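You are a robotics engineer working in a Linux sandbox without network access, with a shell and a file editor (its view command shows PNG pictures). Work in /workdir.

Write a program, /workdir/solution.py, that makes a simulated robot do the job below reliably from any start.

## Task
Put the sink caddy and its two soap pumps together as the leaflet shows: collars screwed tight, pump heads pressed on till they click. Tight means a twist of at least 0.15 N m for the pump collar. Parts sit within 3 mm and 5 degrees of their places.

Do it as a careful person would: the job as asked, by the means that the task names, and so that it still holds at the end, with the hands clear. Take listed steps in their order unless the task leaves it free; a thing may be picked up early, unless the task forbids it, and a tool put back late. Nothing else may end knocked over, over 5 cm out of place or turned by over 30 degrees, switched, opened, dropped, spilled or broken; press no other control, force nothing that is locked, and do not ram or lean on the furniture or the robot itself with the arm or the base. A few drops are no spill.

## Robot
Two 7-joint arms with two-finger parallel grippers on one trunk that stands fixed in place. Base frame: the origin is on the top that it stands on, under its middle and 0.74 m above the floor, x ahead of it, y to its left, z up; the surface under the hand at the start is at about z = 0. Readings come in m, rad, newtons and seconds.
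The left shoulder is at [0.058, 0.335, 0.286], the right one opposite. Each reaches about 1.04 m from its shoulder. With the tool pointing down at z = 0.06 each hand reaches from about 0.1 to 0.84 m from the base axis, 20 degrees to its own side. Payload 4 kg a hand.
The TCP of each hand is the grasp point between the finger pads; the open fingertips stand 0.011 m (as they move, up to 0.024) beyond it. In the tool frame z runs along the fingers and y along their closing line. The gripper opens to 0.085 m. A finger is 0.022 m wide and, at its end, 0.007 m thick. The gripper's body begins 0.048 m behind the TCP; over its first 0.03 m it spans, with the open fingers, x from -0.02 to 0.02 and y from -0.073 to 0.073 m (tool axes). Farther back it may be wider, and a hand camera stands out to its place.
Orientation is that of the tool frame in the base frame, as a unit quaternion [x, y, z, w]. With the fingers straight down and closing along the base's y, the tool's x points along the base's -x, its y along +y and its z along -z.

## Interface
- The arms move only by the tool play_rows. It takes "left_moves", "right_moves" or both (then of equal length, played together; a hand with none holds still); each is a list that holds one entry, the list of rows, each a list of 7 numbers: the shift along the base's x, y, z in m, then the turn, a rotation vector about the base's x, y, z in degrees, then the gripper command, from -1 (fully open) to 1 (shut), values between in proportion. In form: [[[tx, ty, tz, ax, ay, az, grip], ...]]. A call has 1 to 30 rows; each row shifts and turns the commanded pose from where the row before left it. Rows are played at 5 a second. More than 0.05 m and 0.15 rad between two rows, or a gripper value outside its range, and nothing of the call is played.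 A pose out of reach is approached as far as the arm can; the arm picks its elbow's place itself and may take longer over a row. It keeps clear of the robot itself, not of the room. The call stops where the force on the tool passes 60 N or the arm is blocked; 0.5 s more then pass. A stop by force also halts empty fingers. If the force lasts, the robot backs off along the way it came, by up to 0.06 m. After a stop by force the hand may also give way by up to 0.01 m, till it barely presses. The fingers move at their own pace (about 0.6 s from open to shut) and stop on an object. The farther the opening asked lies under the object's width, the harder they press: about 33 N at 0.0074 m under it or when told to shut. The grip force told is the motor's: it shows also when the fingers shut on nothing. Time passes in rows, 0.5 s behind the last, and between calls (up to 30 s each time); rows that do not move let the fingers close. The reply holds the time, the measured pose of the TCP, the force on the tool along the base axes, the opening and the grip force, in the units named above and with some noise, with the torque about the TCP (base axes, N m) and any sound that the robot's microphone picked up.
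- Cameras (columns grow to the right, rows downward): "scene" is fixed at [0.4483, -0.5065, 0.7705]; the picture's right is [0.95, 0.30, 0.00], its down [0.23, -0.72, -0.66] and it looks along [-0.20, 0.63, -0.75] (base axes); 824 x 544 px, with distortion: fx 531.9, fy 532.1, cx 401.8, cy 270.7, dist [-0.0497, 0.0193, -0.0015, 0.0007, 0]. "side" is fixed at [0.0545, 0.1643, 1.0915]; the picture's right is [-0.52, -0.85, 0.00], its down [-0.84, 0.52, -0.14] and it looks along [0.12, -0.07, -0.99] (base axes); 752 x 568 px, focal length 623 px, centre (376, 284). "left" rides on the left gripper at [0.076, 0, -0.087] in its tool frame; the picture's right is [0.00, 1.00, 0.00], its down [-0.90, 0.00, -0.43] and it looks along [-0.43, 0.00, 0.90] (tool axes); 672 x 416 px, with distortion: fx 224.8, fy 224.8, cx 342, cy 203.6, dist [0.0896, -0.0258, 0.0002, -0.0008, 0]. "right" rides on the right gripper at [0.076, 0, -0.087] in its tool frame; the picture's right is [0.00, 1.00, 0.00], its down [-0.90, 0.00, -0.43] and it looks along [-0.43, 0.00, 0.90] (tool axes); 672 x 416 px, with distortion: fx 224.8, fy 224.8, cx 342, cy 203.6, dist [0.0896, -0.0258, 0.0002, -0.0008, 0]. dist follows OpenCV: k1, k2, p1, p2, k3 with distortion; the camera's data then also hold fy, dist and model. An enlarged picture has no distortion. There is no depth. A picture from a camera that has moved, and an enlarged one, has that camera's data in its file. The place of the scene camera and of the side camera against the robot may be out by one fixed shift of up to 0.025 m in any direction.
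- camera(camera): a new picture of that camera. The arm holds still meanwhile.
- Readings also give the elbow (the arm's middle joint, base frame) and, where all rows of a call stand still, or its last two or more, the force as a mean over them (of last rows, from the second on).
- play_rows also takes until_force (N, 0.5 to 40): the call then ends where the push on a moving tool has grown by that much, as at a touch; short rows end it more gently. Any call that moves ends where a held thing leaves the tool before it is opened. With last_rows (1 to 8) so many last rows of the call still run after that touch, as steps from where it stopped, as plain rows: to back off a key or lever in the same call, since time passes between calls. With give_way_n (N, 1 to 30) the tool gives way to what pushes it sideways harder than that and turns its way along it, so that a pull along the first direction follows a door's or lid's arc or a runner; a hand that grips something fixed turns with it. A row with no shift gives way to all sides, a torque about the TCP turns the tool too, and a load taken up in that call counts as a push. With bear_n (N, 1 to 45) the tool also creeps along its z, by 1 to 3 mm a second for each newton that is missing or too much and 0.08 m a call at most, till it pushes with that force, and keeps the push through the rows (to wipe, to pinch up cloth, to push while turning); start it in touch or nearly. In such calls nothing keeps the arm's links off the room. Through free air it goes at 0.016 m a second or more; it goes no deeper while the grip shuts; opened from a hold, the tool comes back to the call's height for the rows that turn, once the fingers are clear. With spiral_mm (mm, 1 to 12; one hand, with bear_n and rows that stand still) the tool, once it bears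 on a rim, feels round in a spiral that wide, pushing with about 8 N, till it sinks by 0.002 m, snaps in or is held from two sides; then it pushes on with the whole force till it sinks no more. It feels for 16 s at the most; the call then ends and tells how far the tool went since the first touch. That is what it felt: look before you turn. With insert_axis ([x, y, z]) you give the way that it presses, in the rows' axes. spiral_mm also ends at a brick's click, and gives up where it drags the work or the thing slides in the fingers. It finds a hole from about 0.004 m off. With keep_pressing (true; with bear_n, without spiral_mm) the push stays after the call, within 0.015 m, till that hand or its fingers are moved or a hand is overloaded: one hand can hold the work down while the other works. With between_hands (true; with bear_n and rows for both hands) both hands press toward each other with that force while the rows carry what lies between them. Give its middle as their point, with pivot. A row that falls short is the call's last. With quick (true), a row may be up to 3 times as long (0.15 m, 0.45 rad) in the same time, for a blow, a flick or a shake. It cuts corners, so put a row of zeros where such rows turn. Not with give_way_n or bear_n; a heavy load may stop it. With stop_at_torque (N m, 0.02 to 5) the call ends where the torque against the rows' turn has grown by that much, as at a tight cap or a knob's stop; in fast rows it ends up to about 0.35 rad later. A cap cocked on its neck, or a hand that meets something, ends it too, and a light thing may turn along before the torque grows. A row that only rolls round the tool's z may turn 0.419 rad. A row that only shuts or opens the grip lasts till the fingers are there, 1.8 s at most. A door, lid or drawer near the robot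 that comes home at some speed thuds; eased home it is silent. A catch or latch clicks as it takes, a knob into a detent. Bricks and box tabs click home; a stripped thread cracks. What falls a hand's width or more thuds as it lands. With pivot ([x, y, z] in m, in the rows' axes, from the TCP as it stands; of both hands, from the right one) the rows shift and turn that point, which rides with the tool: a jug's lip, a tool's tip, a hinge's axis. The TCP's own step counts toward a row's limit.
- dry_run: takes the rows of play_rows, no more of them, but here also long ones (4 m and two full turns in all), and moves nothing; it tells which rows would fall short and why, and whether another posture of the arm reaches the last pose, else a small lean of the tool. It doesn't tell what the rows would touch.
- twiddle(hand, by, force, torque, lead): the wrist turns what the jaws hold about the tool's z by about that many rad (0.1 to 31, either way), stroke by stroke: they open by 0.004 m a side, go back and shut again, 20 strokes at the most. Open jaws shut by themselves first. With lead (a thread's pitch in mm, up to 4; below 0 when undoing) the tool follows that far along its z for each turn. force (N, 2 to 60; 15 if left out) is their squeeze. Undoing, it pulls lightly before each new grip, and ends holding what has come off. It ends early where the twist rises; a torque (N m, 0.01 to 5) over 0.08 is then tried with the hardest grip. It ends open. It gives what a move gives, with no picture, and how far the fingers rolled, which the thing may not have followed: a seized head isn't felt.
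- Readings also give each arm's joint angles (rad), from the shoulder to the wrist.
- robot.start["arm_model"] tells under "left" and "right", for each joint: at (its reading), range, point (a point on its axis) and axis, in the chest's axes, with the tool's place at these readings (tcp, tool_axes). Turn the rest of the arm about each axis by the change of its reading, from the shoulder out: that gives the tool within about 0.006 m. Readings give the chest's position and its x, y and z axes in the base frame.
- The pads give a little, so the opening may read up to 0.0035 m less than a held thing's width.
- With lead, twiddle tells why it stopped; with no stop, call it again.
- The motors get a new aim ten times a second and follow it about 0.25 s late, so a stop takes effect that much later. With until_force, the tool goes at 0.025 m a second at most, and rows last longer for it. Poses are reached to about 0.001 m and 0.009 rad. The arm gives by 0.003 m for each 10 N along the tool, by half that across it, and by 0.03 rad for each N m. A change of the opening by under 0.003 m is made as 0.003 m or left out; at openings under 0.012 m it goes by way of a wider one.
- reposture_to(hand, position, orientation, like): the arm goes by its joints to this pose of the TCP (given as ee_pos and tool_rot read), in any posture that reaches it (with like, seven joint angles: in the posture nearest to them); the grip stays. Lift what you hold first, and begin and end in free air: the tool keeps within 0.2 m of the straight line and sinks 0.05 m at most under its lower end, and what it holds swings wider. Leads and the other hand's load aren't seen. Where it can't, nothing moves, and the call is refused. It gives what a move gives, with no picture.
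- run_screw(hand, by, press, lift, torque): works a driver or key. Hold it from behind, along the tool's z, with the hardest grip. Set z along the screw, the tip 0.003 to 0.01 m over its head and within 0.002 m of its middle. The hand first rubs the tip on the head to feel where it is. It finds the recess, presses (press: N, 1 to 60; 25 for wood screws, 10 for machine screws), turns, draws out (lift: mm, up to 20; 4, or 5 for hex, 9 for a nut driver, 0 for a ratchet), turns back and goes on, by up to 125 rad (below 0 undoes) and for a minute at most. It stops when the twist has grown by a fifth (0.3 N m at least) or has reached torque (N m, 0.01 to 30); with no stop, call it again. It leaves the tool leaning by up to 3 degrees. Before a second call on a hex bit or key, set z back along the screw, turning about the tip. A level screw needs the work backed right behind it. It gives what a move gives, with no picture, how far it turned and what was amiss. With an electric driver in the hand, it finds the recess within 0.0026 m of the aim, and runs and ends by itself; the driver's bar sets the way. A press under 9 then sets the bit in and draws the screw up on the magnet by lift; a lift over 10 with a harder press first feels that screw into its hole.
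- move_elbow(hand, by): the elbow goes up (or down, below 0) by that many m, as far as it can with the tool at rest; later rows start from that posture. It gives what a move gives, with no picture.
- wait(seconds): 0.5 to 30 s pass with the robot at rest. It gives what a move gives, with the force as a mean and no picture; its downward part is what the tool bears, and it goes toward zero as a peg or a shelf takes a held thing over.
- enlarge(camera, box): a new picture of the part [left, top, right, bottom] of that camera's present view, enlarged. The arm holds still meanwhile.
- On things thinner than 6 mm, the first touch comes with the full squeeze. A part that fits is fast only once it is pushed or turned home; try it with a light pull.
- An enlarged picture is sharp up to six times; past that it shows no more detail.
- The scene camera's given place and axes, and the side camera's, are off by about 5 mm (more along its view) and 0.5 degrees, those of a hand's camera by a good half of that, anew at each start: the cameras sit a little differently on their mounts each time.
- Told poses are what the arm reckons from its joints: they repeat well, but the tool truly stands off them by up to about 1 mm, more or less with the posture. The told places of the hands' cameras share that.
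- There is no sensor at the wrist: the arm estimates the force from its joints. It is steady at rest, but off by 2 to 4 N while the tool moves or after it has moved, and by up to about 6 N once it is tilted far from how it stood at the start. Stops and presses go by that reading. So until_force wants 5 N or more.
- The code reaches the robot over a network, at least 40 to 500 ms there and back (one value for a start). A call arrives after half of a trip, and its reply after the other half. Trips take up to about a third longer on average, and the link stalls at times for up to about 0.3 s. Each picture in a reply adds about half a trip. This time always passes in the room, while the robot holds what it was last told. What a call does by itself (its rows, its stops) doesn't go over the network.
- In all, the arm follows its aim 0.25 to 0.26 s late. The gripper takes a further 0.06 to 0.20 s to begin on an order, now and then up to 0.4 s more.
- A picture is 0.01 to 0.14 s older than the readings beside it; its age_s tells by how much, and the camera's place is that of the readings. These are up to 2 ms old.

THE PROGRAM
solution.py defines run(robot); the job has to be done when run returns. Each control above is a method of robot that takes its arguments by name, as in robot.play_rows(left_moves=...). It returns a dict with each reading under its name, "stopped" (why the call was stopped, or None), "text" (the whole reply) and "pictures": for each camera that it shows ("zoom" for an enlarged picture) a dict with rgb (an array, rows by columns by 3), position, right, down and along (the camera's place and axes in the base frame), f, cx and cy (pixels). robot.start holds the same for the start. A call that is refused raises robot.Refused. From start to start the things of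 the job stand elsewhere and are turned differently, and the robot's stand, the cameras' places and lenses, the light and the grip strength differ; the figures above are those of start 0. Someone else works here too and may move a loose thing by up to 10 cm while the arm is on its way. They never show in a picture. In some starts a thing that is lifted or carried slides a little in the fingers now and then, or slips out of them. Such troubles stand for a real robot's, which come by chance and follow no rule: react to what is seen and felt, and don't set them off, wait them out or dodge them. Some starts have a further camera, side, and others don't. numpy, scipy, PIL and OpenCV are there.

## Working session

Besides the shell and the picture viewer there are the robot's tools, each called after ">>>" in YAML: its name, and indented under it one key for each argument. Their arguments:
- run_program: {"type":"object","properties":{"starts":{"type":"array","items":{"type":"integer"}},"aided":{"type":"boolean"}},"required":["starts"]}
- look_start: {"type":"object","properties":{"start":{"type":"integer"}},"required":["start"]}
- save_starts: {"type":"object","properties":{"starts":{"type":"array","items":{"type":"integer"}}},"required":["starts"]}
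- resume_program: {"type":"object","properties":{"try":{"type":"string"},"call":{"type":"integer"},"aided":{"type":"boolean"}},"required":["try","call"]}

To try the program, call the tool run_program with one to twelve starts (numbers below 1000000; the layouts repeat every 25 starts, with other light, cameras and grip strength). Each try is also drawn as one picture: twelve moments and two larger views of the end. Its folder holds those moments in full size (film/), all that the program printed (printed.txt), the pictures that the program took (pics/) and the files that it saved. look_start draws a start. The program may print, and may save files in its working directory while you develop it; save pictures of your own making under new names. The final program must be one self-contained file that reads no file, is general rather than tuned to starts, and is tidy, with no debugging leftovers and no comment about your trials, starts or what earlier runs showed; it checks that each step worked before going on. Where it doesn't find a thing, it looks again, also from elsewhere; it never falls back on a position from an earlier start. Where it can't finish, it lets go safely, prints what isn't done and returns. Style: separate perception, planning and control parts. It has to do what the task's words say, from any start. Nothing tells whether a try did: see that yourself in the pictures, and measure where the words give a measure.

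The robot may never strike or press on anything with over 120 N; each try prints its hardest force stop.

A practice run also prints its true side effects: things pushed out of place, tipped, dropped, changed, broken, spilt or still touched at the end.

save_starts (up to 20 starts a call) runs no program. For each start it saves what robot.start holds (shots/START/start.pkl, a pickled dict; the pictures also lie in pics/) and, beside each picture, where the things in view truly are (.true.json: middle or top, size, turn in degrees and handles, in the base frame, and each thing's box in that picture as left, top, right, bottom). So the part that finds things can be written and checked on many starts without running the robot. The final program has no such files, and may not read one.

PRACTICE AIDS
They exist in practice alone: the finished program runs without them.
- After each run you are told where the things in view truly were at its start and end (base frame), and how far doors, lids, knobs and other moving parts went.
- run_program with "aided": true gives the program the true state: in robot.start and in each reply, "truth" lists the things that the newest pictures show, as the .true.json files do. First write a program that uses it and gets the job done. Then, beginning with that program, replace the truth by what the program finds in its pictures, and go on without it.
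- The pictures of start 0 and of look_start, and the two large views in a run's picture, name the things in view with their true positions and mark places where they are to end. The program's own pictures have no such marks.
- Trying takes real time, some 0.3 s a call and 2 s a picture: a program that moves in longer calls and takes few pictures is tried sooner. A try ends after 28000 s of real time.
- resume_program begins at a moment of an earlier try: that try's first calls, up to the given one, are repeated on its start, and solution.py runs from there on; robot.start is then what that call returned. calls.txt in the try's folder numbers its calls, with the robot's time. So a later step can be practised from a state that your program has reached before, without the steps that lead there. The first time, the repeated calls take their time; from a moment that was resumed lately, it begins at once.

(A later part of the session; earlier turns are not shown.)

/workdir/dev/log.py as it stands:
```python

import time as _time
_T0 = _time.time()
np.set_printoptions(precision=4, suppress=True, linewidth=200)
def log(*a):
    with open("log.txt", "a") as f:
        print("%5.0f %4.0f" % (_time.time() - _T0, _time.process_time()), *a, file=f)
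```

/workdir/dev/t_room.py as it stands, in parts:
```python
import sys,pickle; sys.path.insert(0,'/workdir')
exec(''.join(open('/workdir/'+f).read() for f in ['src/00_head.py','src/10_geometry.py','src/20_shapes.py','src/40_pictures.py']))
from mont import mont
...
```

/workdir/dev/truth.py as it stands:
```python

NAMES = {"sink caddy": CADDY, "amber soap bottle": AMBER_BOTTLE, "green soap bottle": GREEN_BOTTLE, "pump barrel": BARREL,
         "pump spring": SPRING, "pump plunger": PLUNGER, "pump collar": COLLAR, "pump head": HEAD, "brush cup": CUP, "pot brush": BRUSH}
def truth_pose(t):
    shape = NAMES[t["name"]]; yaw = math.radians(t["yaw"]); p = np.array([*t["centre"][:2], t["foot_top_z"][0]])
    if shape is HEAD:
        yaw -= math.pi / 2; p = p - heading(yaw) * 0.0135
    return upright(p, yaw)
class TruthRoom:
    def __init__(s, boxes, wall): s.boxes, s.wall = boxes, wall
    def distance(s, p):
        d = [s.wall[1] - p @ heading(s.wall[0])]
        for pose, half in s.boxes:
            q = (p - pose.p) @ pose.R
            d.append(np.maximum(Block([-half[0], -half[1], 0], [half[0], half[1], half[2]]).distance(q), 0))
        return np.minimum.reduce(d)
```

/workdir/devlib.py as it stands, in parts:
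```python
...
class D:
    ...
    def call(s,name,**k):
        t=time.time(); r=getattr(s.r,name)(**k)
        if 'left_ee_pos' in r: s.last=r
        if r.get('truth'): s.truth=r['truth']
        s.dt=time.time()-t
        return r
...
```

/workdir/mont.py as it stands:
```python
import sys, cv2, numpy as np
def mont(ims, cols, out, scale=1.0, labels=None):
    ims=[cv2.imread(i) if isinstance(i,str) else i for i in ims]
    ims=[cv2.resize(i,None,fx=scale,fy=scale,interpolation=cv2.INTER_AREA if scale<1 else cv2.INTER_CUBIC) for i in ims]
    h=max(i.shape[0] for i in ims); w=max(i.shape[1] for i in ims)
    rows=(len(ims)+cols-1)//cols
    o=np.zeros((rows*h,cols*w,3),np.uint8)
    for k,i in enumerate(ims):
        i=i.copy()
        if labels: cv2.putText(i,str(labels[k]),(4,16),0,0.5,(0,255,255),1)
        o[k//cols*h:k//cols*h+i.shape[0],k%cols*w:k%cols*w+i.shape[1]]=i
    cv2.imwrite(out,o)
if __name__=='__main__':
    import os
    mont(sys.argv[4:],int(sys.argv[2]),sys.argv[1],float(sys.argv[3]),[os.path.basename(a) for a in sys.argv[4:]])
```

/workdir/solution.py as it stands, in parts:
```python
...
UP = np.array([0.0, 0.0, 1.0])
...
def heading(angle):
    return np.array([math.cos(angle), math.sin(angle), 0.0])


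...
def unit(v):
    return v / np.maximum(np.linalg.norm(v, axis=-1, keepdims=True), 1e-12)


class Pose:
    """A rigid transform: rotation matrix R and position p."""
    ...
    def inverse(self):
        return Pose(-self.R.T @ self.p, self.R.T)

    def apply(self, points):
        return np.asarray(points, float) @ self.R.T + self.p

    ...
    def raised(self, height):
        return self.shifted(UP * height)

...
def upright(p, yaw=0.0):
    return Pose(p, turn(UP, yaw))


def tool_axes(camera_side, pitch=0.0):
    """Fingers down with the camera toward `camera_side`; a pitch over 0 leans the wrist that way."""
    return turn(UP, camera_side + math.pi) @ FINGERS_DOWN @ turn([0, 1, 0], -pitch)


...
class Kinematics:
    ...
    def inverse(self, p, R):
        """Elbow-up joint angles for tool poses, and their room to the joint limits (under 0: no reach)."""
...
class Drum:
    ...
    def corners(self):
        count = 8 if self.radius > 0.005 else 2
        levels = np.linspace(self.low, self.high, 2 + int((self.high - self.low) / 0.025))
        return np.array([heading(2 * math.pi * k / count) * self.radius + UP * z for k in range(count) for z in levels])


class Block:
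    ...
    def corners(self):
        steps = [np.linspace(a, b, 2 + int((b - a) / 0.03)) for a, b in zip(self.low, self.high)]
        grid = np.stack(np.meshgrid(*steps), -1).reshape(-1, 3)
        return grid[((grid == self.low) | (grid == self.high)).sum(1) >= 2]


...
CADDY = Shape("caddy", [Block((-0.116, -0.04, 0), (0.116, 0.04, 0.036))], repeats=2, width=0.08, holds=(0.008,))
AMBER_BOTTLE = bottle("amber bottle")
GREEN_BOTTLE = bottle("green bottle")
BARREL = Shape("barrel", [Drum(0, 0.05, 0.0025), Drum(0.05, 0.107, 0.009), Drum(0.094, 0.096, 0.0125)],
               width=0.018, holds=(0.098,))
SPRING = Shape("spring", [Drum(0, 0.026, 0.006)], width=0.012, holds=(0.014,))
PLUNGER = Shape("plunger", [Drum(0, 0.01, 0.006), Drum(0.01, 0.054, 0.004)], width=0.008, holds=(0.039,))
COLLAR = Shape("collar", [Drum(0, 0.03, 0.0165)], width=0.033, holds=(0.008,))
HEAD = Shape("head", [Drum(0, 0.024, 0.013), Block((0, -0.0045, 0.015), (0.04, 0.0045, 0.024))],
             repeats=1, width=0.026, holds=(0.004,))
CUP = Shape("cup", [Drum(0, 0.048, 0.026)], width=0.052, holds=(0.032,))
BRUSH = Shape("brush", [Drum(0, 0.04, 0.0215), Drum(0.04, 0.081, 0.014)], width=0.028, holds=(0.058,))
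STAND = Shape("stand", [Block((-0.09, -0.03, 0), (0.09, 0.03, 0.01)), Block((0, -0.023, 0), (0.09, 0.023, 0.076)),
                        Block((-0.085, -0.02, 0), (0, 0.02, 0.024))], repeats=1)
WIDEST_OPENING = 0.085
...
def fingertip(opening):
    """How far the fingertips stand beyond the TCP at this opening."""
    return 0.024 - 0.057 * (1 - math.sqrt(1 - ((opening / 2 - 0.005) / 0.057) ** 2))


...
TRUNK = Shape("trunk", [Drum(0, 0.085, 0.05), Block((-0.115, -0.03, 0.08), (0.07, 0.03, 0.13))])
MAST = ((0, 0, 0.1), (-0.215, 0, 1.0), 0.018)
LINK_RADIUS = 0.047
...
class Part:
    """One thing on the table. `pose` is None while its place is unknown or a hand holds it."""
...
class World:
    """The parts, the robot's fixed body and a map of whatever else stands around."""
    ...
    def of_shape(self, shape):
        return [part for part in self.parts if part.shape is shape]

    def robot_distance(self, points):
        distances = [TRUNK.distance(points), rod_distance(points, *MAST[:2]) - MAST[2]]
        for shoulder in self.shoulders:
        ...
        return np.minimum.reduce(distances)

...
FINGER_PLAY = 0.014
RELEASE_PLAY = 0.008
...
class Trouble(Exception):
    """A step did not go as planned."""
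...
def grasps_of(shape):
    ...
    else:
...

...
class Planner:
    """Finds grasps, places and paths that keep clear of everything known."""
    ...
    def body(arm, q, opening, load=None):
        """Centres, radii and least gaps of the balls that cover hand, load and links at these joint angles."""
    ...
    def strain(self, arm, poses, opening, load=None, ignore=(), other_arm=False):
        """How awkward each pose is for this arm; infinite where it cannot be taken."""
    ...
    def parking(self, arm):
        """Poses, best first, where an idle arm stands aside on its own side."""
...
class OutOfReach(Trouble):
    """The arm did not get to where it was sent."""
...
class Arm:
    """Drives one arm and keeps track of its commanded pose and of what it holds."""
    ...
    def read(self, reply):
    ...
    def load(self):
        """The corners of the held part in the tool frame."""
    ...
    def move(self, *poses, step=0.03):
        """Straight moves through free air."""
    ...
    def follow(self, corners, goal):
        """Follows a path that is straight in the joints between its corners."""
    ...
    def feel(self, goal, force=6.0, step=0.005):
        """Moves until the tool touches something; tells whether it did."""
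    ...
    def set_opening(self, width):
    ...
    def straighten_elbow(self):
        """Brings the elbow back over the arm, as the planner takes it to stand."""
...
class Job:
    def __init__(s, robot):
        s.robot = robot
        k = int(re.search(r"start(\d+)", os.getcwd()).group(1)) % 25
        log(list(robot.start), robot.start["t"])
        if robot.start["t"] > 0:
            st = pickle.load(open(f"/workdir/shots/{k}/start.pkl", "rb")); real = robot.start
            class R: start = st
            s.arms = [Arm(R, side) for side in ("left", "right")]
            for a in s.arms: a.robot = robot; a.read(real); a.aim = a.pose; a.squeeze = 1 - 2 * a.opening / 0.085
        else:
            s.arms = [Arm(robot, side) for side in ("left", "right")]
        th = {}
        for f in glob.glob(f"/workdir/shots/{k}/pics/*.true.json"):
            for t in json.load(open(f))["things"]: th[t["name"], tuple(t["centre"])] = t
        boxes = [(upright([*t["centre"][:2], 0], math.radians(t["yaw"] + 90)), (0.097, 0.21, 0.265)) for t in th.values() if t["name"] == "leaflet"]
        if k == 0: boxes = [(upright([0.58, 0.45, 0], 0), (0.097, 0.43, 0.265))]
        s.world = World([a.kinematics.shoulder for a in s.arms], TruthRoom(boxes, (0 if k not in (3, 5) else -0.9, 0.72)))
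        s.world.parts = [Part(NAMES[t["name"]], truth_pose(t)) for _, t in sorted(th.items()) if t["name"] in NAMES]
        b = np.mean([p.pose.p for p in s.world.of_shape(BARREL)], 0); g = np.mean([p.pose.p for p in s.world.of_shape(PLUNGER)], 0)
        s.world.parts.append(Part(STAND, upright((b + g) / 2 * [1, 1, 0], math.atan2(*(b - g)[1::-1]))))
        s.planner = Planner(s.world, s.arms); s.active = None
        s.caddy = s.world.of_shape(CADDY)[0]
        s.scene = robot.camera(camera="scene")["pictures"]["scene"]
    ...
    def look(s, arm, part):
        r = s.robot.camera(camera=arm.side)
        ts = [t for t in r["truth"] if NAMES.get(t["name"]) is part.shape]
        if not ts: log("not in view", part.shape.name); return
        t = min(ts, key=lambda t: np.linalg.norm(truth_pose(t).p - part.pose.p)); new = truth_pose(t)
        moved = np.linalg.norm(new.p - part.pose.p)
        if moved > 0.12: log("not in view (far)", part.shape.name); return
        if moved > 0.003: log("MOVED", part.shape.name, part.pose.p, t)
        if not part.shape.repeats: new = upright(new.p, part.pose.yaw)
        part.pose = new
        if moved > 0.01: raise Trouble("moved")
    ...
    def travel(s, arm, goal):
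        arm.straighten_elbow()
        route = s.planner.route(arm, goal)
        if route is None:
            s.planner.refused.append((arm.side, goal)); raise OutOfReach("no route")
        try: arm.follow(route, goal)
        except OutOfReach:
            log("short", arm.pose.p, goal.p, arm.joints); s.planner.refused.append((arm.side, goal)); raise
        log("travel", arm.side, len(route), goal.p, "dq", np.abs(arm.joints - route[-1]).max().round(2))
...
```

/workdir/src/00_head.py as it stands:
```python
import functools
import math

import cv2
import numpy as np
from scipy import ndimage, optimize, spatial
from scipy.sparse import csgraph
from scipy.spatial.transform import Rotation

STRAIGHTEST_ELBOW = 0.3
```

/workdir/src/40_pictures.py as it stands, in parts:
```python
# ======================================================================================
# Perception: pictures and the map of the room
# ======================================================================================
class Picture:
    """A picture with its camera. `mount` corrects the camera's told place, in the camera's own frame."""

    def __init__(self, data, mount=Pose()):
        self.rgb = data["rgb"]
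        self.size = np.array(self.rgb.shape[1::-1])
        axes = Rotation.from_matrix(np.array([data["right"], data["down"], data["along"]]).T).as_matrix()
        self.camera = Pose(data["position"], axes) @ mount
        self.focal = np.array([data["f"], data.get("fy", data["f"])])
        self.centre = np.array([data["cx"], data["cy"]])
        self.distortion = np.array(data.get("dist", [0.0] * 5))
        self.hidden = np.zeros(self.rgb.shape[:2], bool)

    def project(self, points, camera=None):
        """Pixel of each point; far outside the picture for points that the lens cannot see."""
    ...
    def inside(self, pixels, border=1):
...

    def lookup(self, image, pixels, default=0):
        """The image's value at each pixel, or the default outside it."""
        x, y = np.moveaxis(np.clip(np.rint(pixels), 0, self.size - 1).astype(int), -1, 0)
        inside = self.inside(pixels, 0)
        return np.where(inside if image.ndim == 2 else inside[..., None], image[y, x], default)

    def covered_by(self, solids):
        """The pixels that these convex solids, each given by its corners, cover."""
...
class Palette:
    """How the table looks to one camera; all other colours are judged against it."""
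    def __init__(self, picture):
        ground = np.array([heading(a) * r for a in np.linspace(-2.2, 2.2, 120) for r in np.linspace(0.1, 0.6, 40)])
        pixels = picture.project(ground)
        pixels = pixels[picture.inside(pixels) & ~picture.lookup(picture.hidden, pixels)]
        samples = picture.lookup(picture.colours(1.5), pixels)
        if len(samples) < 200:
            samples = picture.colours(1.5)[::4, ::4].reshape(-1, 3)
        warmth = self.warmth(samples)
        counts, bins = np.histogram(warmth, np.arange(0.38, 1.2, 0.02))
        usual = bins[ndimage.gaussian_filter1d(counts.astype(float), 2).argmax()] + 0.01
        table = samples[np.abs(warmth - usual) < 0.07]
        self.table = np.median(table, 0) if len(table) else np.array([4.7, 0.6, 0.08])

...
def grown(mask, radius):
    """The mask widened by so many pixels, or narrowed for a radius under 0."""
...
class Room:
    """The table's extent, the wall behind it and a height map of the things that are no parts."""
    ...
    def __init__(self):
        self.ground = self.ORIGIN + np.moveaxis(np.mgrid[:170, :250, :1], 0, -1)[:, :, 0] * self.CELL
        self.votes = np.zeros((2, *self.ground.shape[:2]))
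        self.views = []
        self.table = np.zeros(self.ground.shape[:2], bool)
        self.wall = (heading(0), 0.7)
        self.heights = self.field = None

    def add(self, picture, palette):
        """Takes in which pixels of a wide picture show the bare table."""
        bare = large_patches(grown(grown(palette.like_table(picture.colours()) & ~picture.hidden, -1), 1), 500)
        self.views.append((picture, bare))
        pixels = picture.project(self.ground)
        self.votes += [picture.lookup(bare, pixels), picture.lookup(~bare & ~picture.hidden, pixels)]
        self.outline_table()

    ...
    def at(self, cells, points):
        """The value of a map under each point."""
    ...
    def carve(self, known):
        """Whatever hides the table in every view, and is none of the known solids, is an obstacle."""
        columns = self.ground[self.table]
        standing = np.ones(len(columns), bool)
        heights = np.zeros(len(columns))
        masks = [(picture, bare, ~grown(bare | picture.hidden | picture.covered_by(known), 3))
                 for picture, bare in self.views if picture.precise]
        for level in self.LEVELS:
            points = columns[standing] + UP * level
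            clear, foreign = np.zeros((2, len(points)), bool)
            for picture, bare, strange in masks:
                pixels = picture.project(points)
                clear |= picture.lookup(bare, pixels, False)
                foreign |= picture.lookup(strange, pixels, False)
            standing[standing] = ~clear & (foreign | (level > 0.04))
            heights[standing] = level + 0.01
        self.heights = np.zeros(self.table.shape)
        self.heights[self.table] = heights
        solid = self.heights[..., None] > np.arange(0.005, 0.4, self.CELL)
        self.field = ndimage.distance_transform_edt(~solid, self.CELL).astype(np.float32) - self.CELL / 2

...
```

View /workdir/tmp/a.png

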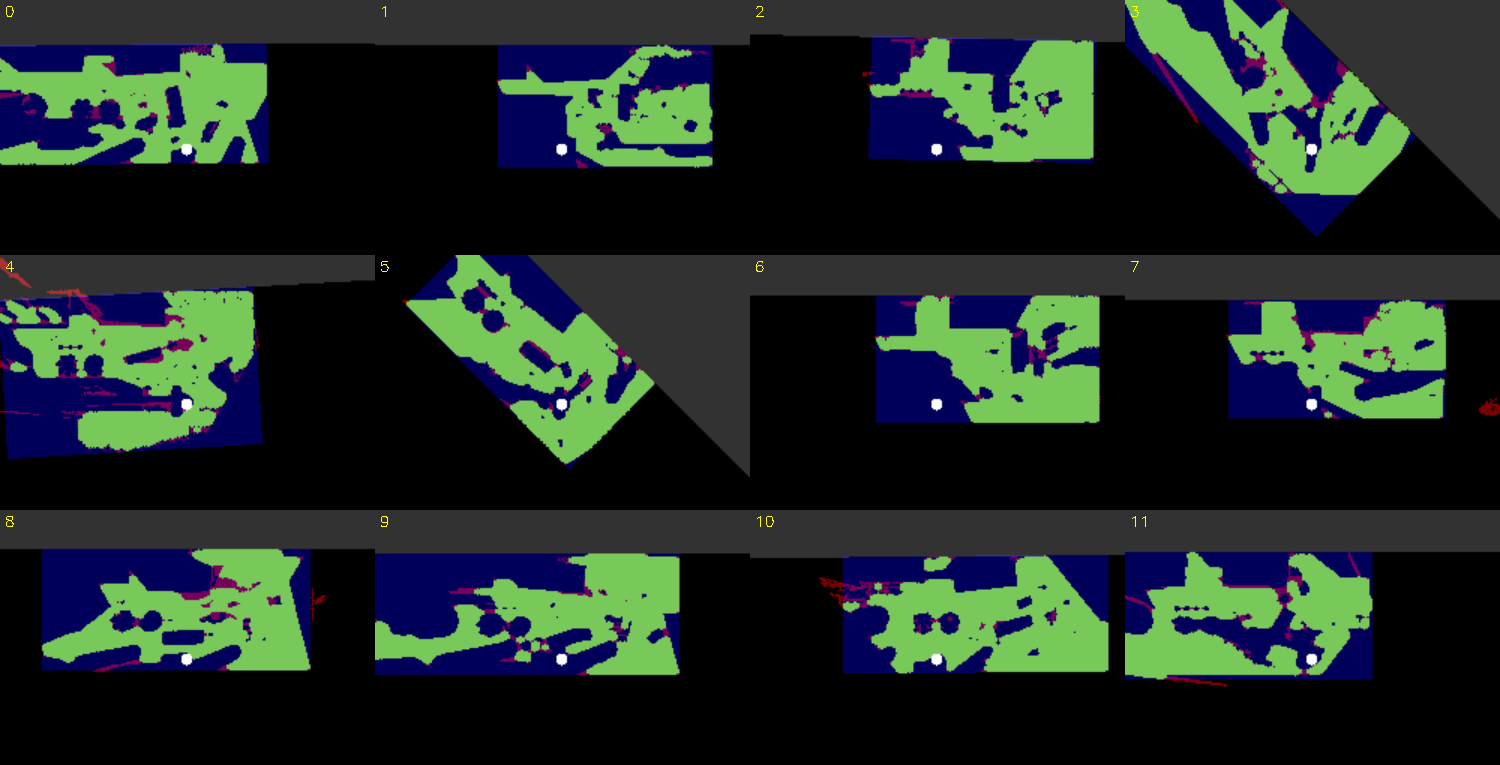

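```bash
cd /workdir && python3 - <<'E'
s=open('src/40_pictures.py').read()
s=s.replace('''    """A picture with its camera. `mount` corrects the camera's told place, in the camera's own frame."""

    def __init__(self, data, mount=Pose()):''','''    """A picture with its camera, whose told place is put right by `correction`."""

    def __init__(self, data, correction=Pose()):''')
s=s.replace("self.camera = Pose(data[\"position\"], axes) @ mount","self.camera = correction @ Pose(data[\"position\"], axes)")
s=s.replace('''    def lookup(self, image, pixels, default=0):
        """The image's value at each pixel, or the default outside it."""''','''    def lookup(self, image, pixels):
        """The image's value at each pixel, and zero outside it."""''')
s=s.replace("image[y, x], default)","image[y, x], image.dtype.type(0))").replace(", pixels, False)",", pixels)")
s=s.replace("np.linspace(-2.2, 2.2, 120) for r in np.linspace(0.1, 0.6, 40)","np.linspace(-1.6, 1.6, 120) for r in np.linspace(0.1, 0.7, 40)").replace("np.arange(0.38, 1.2, 0.02)","np.arange(0.46, 1.0, 0.02)")
s=s.replace('''    def add(self, picture, palette):
        """Takes in which pixels of a wide picture show the bare table."""''','''    def add(self, picture, palette, exact=True):
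        """Takes in which pixels of a wide picture show the bare table."""''')
s=s.replace("        self.views.append((picture, bare))\n","        if exact:\n            self.views.append((picture, bare))\n").replace(" in self.views if picture.precise]"," in self.views]")
s=s.replace("        self.table = np.zeros(self.ground.shape[:2], bool)\n","        self.table = self.bare = self.hull = np.zeros(self.ground.shape[:2], bool)\n")
open('src/40_pictures.py','w').write(s)
E
cat > src/50_eyes.py <<'E'


# ======================================================================================
# Perception: taking pictures
# ======================================================================================

BALL = unit(np.array([(x, y, z) for x in (-1, 0, 1) for y in (-1, 0, 1) for z in (-1, 0, 1) if x or y or z], float))


class Eyes:
    """Takes pictures with the hand cameras and marks where the robot itself is in the way."""

    def __init__(self, robot, arms, world):
        self.robot, self.arms, self.world = robot, arms, world
        self.mounts = {arm.side: Pose() for arm in arms}
        self.lenses, self.palettes = {}, {}
        start = robot.start["pictures"]
        for arm in arms:
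            picture = self.develop(start[arm.side], arm)
            self.lenses[arm.side] = (picture, arm.pose.inverse() @ picture.camera)
            self.palettes[arm.side] = Palette(picture)
            world.room.add(picture, self.palettes[arm.side])
        for name in set(start) - set(self.mounts):
            picture = self.develop(start[name])
            world.room.add(picture, Palette(picture), exact=False)

    def robot_solids(self, without_hand=None):
        """Corner points of convex solids that together cover the robot."""
        balls = [(np.add(MAST[0], s * np.subtract(MAST[1], MAST[0])), MAST[2] + 0.01) for s in np.linspace(0, 1, 30)]
        for arm in self.arms:
            shoulder = arm.kinematics.shoulder
            balls += [(shoulder * [1, 1, s], LINK_RADIUS + 0.008) for s in np.linspace(0.1, 1, 8)] + [(shoulder, 0.08)]
            centres, radii, _ = Planner.body(arm, arm.joints[None], arm.opening)
            own = arm is without_hand
            balls += [(c, r + (0.002 if own else 0.008)) for c, r in zip(centres[0], radii)
                      if not own or r > 0.05 or (r < 0.021 and (c - arm.pose.p) @ arm.pose.R[:, 0] < 0.02)]
        return [centre + radius * BALL for centre, radius in balls] + [solid.corners() for solid in TRUNK.solids]

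    def develop(self, data, arm=None):
        picture = Picture(data, arm.pose @ self.mounts[arm.side] @ arm.pose.inverse() if arm else Pose())
        picture.hidden = grown(picture.covered_by(self.robot_solids(arm)), 3)
        return picture

    def wide(self, arm):
        return self.develop(self.robot.camera(camera=arm.side)["pictures"][arm.side], arm)

    def where(self, arm, points, tool=None):
        """Pixels of points in the wide picture that the hand's camera would take from this tool pose."""
        lens, camera = self.lenses[arm.side]
        return lens.project(points, (tool or arm.pose) @ camera)

    def close(self, arm, points, margin=0.01):
        """An enlarged picture that takes in these points with a margin in metres, or None if out of view."""
        lens, _ = self.lenses[arm.side]
        pixels = self.where(arm, (np.reshape(points, (-1, 1, 3)) + margin * BALL).reshape(-1, 3))
        pixels = pixels[pixels[:, 0] > -9e3]
        if not len(pixels) or not lens.inside(pixels.mean(0), 4):
            return None
        low, high = np.maximum(pixels.min(0), 0), np.minimum(pixels.max(0), lens.size)
        half = lens.size / 2 * np.clip(((high - low) / lens.size).max(), 1 / 7, 1)
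        middle = np.clip((low + high) / 2, half, lens.size - half)
        box = np.rint(np.r_[middle - half, middle + half]).astype(int).tolist()
        return self.develop(self.robot.enlarge(camera=arm.side, box=box)["pictures"]["zoom"], arm)
E
cat > src/65_views.py <<'E'


class Survey:
    """Chooses where to look next, until the table within reach has been seen from several sides."""

    HEIGHT = 0.34

    def __init__(self, world, planner, eyes):
        self.world, self.planner = world, planner
        ground = world.room.ground[::3, ::3].reshape(-1, 3)
        reach = np.min([np.linalg.norm((ground - s)[:, :2], axis=1) for s in world.shoulders], 0)
        self.spots = ground[(reach < 0.78) & (world.robot_distance(ground + UP * 0.02) > 0.01)]
        self.looks = np.zeros(len(self.spots))
        self.options = []
        for arm in planner.arms:
            lens, camera = eyes.lenses[arm.side]
            for bearing in np.radians(np.arange(-160, 161, 20)):
                for reach, side in [(r, s) for r in (0.28, 0.4, 0.52) for s in (-1.8, -0.9, 0, 0.9, 1.8)]:
                    p = arm.kinematics.shoulder * [1, 1, 0] + heading(bearing) * reach + UP * self.HEIGHT
                    pose = Pose(p, tool_axes(bearing + side))
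                    pixels = eyes.where(arm, self.spots, pose)
                    self.options.append((arm, pose, self.shown(lens, pixels, pose @ camera)))

    def shown(self, lens, pixels, camera):
        """Which spots a picture shows above the fingers, steeply enough and past the robot's own body."""
        toward = camera.p - self.spots
        shown = lens.inside(pixels, 12) & (pixels[:, 1] < lens.size[1] * 0.56) & (unit(toward)[:, 2] > 0.66)
        rays = self.spots[shown, None] + toward[shown, None] * np.linspace(0.08, 0.8, 8)[:, None]
        shown[shown] = self.world.robot_distance(rays).min(1) > 0.01
        return shown

    def note(self, picture):
        pixels = picture.project(self.spots)
        self.looks += self.shown(picture, pixels, picture.camera) & ~picture.lookup(picture.hidden, pixels)

    def best_views(self, wanted=2):
        """Views worth taking, best first."""
        room = self.world.room
        near_table = room.at(grown(room.table, 3), self.spots)
        unknown = room.at(room.votes.sum(0) == 0, self.spots) & (self.spots @ room.wall[0] < room.wall[1])
        worth = near_table * (self.looks < wanted) * 0.3 ** self.looks + 0.1 * unknown * ~near_table
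        over_table = ndimage.distance_transform_edt(~room.hull, room.CELL)
        rated = []
        for index, (arm, pose, shown) in enumerate(self.options):
            gain = worth[shown].sum()
            if gain > 5 and room.at(over_table, pose.p) < (0.02 if pose.p @ room.wall[0] > 0.1 else 0.15):
                rated.append((gain * (1 - 0.3 * np.linalg.norm(pose.p - arm.aim.p)), index))
        for _, index in sorted(rated, reverse=True):
            arm, pose, _ = self.options[index]
            if self.planner.strain(arm, [pose], WIDEST_OPENING, other_arm=True)[0] < 1.0:
                self.options[index] = (arm, pose, np.zeros(len(self.spots), bool))
                yield arm, pose
E
cat > dev/collect.py <<'E'

import json, glob, os, pickle, re
class Recorder:
    """wraps robot: stores every picture with readings and truth"""
    def __init__(s, robot): s._r = robot; s.n = 0; s.tag = "start"; s.truth = []; s.start = robot.start; s.Refused = robot.Refused; s.last = robot.start; os.makedirs("rec", exist_ok=True); s.save(robot.start, "start")
    def save(s, r, cam):
        d = {k: v for k, v in r.items() if k not in ("text",)}; d["tag"] = s.tag; d["cam"] = cam
        d["pictures"] = {c: {**p, "rgb": cv2.imencode(".png", p["rgb"], [cv2.IMWRITE_PNG_COMPRESSION, 1])[1]} for c, p in r["pictures"].items()}
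        pickle.dump(d, open("rec/%03d.pkl" % s.n, "wb")); s.n += 1
    def __getattr__(s, name):
        f = getattr(s._r, name)
        def g(**k):
            r = f(**k)
            if r.get("truth"): s.truth = r["truth"]
            if "heard" in r["text"]: log("HEARD", [l for l in r["text"].split("\n") if "heard" in l])
            if r.get("pictures"): s.save({**{a: b for a, b in s.last.items() if a.startswith(("left", "right"))}, **r}, k.get("camera"))
            if "left_ee_pos" in r: s.last = r
            return r
        return g
class Job:
    def __init__(s, robot):
        s.robot = robot = Recorder(robot)
        s.k = int(re.search(r"start(\d+)", os.getcwd()).group(1)) % 25
        s.arms = [Arm(robot, side) for side in ("left", "right")]
        s.world = World([a.kinematics.shoulder for a in s.arms], Room())
        s.planner = Planner(s.world, s.arms); s.eyes = Eyes(robot, s.arms, s.world); s.active = None
    def survey(s):
        sv = Survey(s.world, s.planner, s.eyes); seen = {}
        for pic, _ in s.world.room.views: sv.note(pic)
        for n in range(16):
            for arm, pose in sv.best_views():
                try: s.travel(arm, pose); break
                except OutOfReach as e: log("view", e)
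            else: break
            s.robot.tag = "survey"; pic = s.eyes.wide(arm); s.world.room.add(pic, s.eyes.palettes[arm.side]); sv.note(pic)
            for t in list(s.robot.truth):
                key = (t["name"], round(t["centre"][0] * 30), round(t["centre"][1] * 30)); uv = pic.project(np.array(t["centre"]))
                if t["name"] != "leaflet" and seen.get(key, 0) < 1 and pic.inside(uv, 15) and not pic.lookup(pic.hidden, uv) and np.linalg.norm(t["centre"] - pic.camera.p) < 0.62:
                    seen[key] = seen.get(key, 0) + 1; s.robot.tag = "zoom " + t["name"]
                    s.eyes.close(arm, np.array(t["centre"]) + np.random.uniform(-0.015, 0.015, 3), max(0.055, max(t["size"]) / 2 + 0.02))
        th = {}
        for f in glob.glob(f"/workdir/shots/{s.k}/pics/*.true.json"):
            for t in json.load(open(f))["things"]: th[t["name"], tuple(t["centre"])] = t
        s.world.parts = [Part(NAMES[t["name"]], truth_pose(t)) for _, t in sorted(th.items()) if t["name"] in NAMES]
        b = np.mean([p.pose.p for p in s.world.of_shape(BARREL)], 0); g = np.mean([p.pose.p for p in s.world.of_shape(PLUNGER)], 0)
        s.world.parts.append(Part(STAND, upright((b + g) / 2 * [1, 1, 0], math.atan2(*(b - g)[1::-1]))))
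        s.world.room.carve([(p.pose.apply(sol.corners())[:, None] + 0.004 * BALL).reshape(-1, 3) for p in s.world.parts for sol in p.shape.solids])
        r = s.world.room; im = np.dstack([r.table * 60, r.bare * 90, np.clip(r.heights * 700 + 60 * (r.heights > 0), 0, 255)]).astype(np.uint8)
        cv2.imwrite("room.png", im[::-1, ::-1]); log("surveyed", n, "wall", r.wall)
    def use(s, arm):
        other = s.planner.other(arm)
        if s.active is not arm:
            for pose in s.planner.parking(other):
                try: s.travel(other, pose); break
                except OutOfReach as e: log("park", e)
            s.active = arm
    def travel(s, arm, goal):
        arm.straighten_elbow()
        route = s.planner.route(arm, goal)
        if route is None:
            s.planner.refused.append((arm.side, goal)); raise OutOfReach("no route")
        try: arm.follow(route, goal)
        except OutOfReach as e:
            log("SHORT", e, arm.pose.p, goal.p, arm.joints, route[-1]); s.planner.refused.append((arm.side, goal)); raise
        log("travel", arm.side, len(route), goal.p, "dq", np.abs(arm.joints - route[-1]).max().round(2))
    def docks(s, part, pose, play, **k):
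        return sorted([d for a in s.arms for d in s.planner.docks(a, part, pose, play, **k)], key=lambda d: d.cost)
    def true(s, part, P):
        ts = [t for t in s.robot.truth if NAMES.get(t["name"]) is part.shape]
        return min(ts, key=lambda t: np.linalg.norm(t["centre"] - P)) if ts else None
    def look(s, arm, part, tag):
        s.robot.tag = tag + " " + part.shape.name; s.eyes.close(arm, part.pose.apply(part.shape.corners[::3]), 0.012)
        t = s.true(part, part.middle)
        if t is None or np.linalg.norm(truth_pose(t).p - part.pose.p) > 0.035: s.robot.tag = "wide"; s.eyes.wide(arm); t = s.true(part, part.middle)
        if t is None: log("not in view", part.shape.name); return
        new = truth_pose(t); moved = np.linalg.norm(new.p - part.pose.p)
        if moved > 0.13: log("not in view (far)", part.shape.name); return
        if moved > 0.003: log("MOVED", tag, part.shape.name, part.pose.p, t)
        part.pose = new if part.shape.repeats else upright(new.p, part.pose.yaw)
        if moved > 0.01: raise Trouble("moved")
    def in_hand(s, arm, tag):
        part = arm.held; pose = arm.pose @ arm.in_hand
        s.robot.tag = tag + " " + part.shape.name; s.eyes.close(arm, pose.apply(part.shape.corners[::3]), 0.012)
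        t = s.true(part, pose.apply(part.shape.middle))
        if t is None: s.robot.tag = "wide"; s.eyes.wide(arm); t = s.true(part, pose.apply(part.shape.middle))
        if t: d = (truth_pose(t).p - pose.p) @ arm.pose.R; log("SLID" if np.abs(d).max() > 0.0025 or t["tilt"] > 3 else "held", tag, part.shape.name, d, "tilt", t["tilt"])
    def exercise(s, part):
        dock = (s.docks(part, part.pose, FINGER_PLAY, depth={BARREL: 0.065, PLUNGER: 0.02}.get(part.shape, 0.01)) or [None])[0]
        if not dock: log("NO DOCK", part.shape.name, part.pose.p); return
        log("plan", part.shape.name, part.pose.p, dock.arm.side, round(dock.grasp.pitch, 2), round(dock.cost, 2))
        arm = dock.arm; s.use(arm); arm.set_opening(part.shape.width + FINGER_PLAY); s.travel(arm, dock.hover)
        old = part.pose; s.look(arm, part, "hover")
        way = [part.pose @ old.inverse() @ w for w in dock.way]
        top = part.pose.p[2] + part.shape.height
        near = way[1].toward(way[2], np.clip((top + 0.045 - way[1].p[2]) / (way[2].p[2] - way[1].p[2]), 0, 1))
        arm.move(near); s.look(arm, part, "near")
        if arm.feel(way[1], 8, 0.008) or arm.feel(way[0], 8, 0.008): log("TOUCH on descent", arm.pose.p, way[0].p, arm.force); arm.move(way[0])
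        arm.set_opening(0)
        log("grip", part.shape.name, arm.opening, arm.force)
        if abs(arm.opening - part.shape.width) > 0.004:
            s.robot.tag = "wide"; s.eyes.wide(arm); log("MISSED", s.true(part, part.middle)); arm.set_opening(part.shape.width + FINGER_PLAY); arm.move(way[1], way[2]); return
        home = part.pose
        arm.held, arm.in_hand, part.pose = part, dock.grasp.tool.inverse(), None
        try:
            arm.move(way[1], step=0.012); arm.move(way[2]); s.in_hand(arm, "lifted")
            ds = s.planner.docks(arm, part, s.world.of_shape(CADDY)[0].pose @ upright([0, 0, 0.13]), RELEASE_PLAY, mouth=0.15, grasps=[g for g in grasps_of(part.shape) if g.family == dock.grasp.family])
            if ds:
                s.travel(arm, ds[0].hover); s.in_hand(arm, "carried"); s.travel(arm, way[2])
            s.in_hand(arm, "back"); arm.move(way[1]); arm.feel(way[0].raised(-0.002), 6)
            if arm.pose.p[2] > way[0].p[2] + 0.004: log("put back short", arm.pose.p - way[0].p); arm.feel(way[0].raised(-0.002), 12)
            part.pose, arm.held = home, None
            arm.set_opening(part.shape.width + RELEASE_PLAY); arm.move(way[1], way[2])
        except Slipped as e:
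            log("SLIPPED", e, arm.pose.p); arm.held = None; s.robot.wait(seconds=3); s.robot.tag = "fallen " + part.shape.name
            arm.set_opening(0.085); s.eyes.wide(arm); t = s.true(part, arm.pose.p); log("FELL", t)
            if not t or np.hypot(*(t["centre"] - arm.pose.p)[:2]) > 0.3: s.robot.camera(camera="scene"); t = s.true(part, arm.pose.p); log("FELL scene", t)
            if t:
                part.pose = truth_pose(t); s.eyes.close(arm, np.array(t["centre"]), 0.07)
def run(robot):
    j = Job(robot)
    arm = j.arms[0]
    for arm in j.arms:
        for w in (0.085, 0.04, 0.0):
            arm.set_opening(w); j.robot.tag = "fingers"
            tip = fingertip(arm.opening)
            for y in ((-1, 1) if w > 0.06 else (0,)):
                j.eyes.close(arm, arm.pose.apply([[0.011, (y or k) * (arm.opening / 2 + 0.004), tip - b] for b in (0, 0.0375) for k in (-1, 1)]), 0.012)
    j.survey()
    for shape in (AMBER_BOTTLE, GREEN_BOTTLE, BARREL, SPRING, PLUNGER, COLLAR, HEAD, CUP, BRUSH):
        for part in j.world.of_shape(shape):
            for attempt in range(3):
                try: j.exercise(part); break
                except Trouble as e:
                    log("TROUBLE", repr(e))
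                    if any(a.held for a in j.arms): return
E
cat > mk.sh <<'E'
#!/bin/bash
cat src/00_head.py dev/log.py src/[1-7]*.py dev/truth.py "$@" > solution.py
E
./mk.sh dev/collect.py; mkdir -p tmp/start5; cd tmp/start5; python3 - <<'E'
import sys,pickle,time
sys.path.insert(0,'/workdir')
from solution import *
ims=[]
for k in (5,1,0):
    class R: start=pickle.load(open(f'/workdir/shots/{k}/start.pkl','rb')); Refused=Exception
    t=time.time(); j=Job(R); print(time.time()-t,[p.table for p in j.eyes.palettes.values()],j.world.room.wall)
    t=time.time(); sv=Survey(j.world,j.planner,j.eyes); print(time.time()-t)
    for pic,_ in j.world.room.views: sv.note(pic); im=pic.rgb[:,:,::-1].copy(); im[pic.hidden,1]+=80; im[_,0]=255; ims.append(im)
    for n in range(14):
        t=time.time(); g=next(sv.best_views(),None)
        if not g: break
        arm,pose=g; r=j.planner.route(arm,pose); print(arm.side,pose.p,r and len(r),round(time.time()-t,2),end='; ')
        lens,cam=j.eyes.lenses[arm.side]; sv.looks+=sv.shown(lens,j.eyes.where(arm,sv.spots,pose),pose@cam)
        if r: arm.aim=arm.pose=pose; arm.joints=r[-1]
    print()
from mont import mont; mont(ims,3,'/workdir/tmp/a.png',0.7)
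E
```

```text
0.28351783752441406 [array([4.5286, 0.6918, 0.0916], dtype=float32), array([4.4733, 0.8374, 0.0879], dtype=float32)] (array([ 0.7071, -0.7071, -0.    ], dtype=float32), np.float64(0.5444722121953965))
0.5343477725982666
right [ 0.0114 -0.0542  0.34  ] 2 0.02; left [0.4359 0.4669 0.34  ] 2 0.01; right [-0.1545 -0.1499  0.34  ] 4 0.42; right [ 0.3231 -0.2341  0.34  ] None 0.62; right [-0.0095  0.064   0.34  ] None 0.51; left [0.3664 0.5872 0.34  ] 2 0.01; right [ 0.4359 -0.1931  0.34  ] None 0.67; right [-0.3159 -0.1931  0.34  ] 2 0.01; left [0.4359 0.1933 0.34  ] 2 0.01; right [-0.3159 -0.1931  0.34  ] 2 0.01; right [-0.4286 -0.152   0.34  ] 2 0.01; right [-0.4286 -0.152   0.34  ] 2 0.01; right [-0.2464 -0.0728  0.34  ] 2 0.01; right [-0.3159 -0.1931  0.34  ] 2 0.02; 
0.26471805572509766 [array([4.8591, 0.6422, 0.0724], dtype=float32), array([5.0478, 0.5672, 0.0749], dtype=float32)] (array([1., 0., 0.], dtype=float32), np.float64(0.7000000000000002))
0.5415351390838623
left [ 0.2601 -0.0165  0.34  ] 2 0.02; right [ 0.3199 -0.7805  0.34  ] 2 0.02; left [0.0115 0.0541 0.34  ] 2 0.02; right [ 0.2599 -0.6765  0.34  ] 2 0.02; left [ 0.4585 -0.0044  0.34  ] 2 0.02; right [-0.0801 -0.5726  0.34  ] 2 0.02; left [0.3401 0.3299 0.34  ] 2 0.02; left [-0.203   0.2341  0.34  ] None 0.73; right [ 0.3399 -0.3301  0.34  ] 2 0.02; left [0.4601 0.3299 0.34  ] 2 0.01; left [-0.203   0.2341  0.34  ] None 0.74; right [ 0.3663 -0.5872  0.34  ] 2 0.01; left [-0.203   0.2341  0.34  ] 3 0.17; left [-0.203   0.2341  0.34  ] 2 0.01; 
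0.26442909240722656 [array([5.0979, 0.5368, 0.0608], dtype=float32), array([5.0533, 0.5682, 0.0605], dtype=float32)] (array([1., 0., 0.], dtype=float32), np.float64(0.71))
0.5402665138244629
left [0.1089 0.6057 0.34  ] 2 0.02; right [ 0.3231 -0.2343  0.34  ] 2 0.02; left [0.5802 0.33   0.34  ] 2 0.02; right [ 0.2745 -0.51    0.34  ] 2 0.02; left [0.2747 0.15   0.34  ] 2 0.02; left [0.0116 0.6057 0.34  ] 2 0.02; right [ 0.3231 -0.4258  0.34  ] 2 0.01; right [-0.2031 -0.4258  0.34  ] 2 0.02; left [0.4586 0.6642 0.34  ] 2 0.02; right [-0.08   -0.5725  0.34  ] 2 0.02; right [ 0.0113 -0.6058  0.34  ] 2 0.01; left [-0.2029  0.2342  0.34  ] 4 0.37; right [-0.1545 -0.51    0.34  ] 2 0.01; right [-0.1545 -0.51    0.34  ] 2 0.01; 
```

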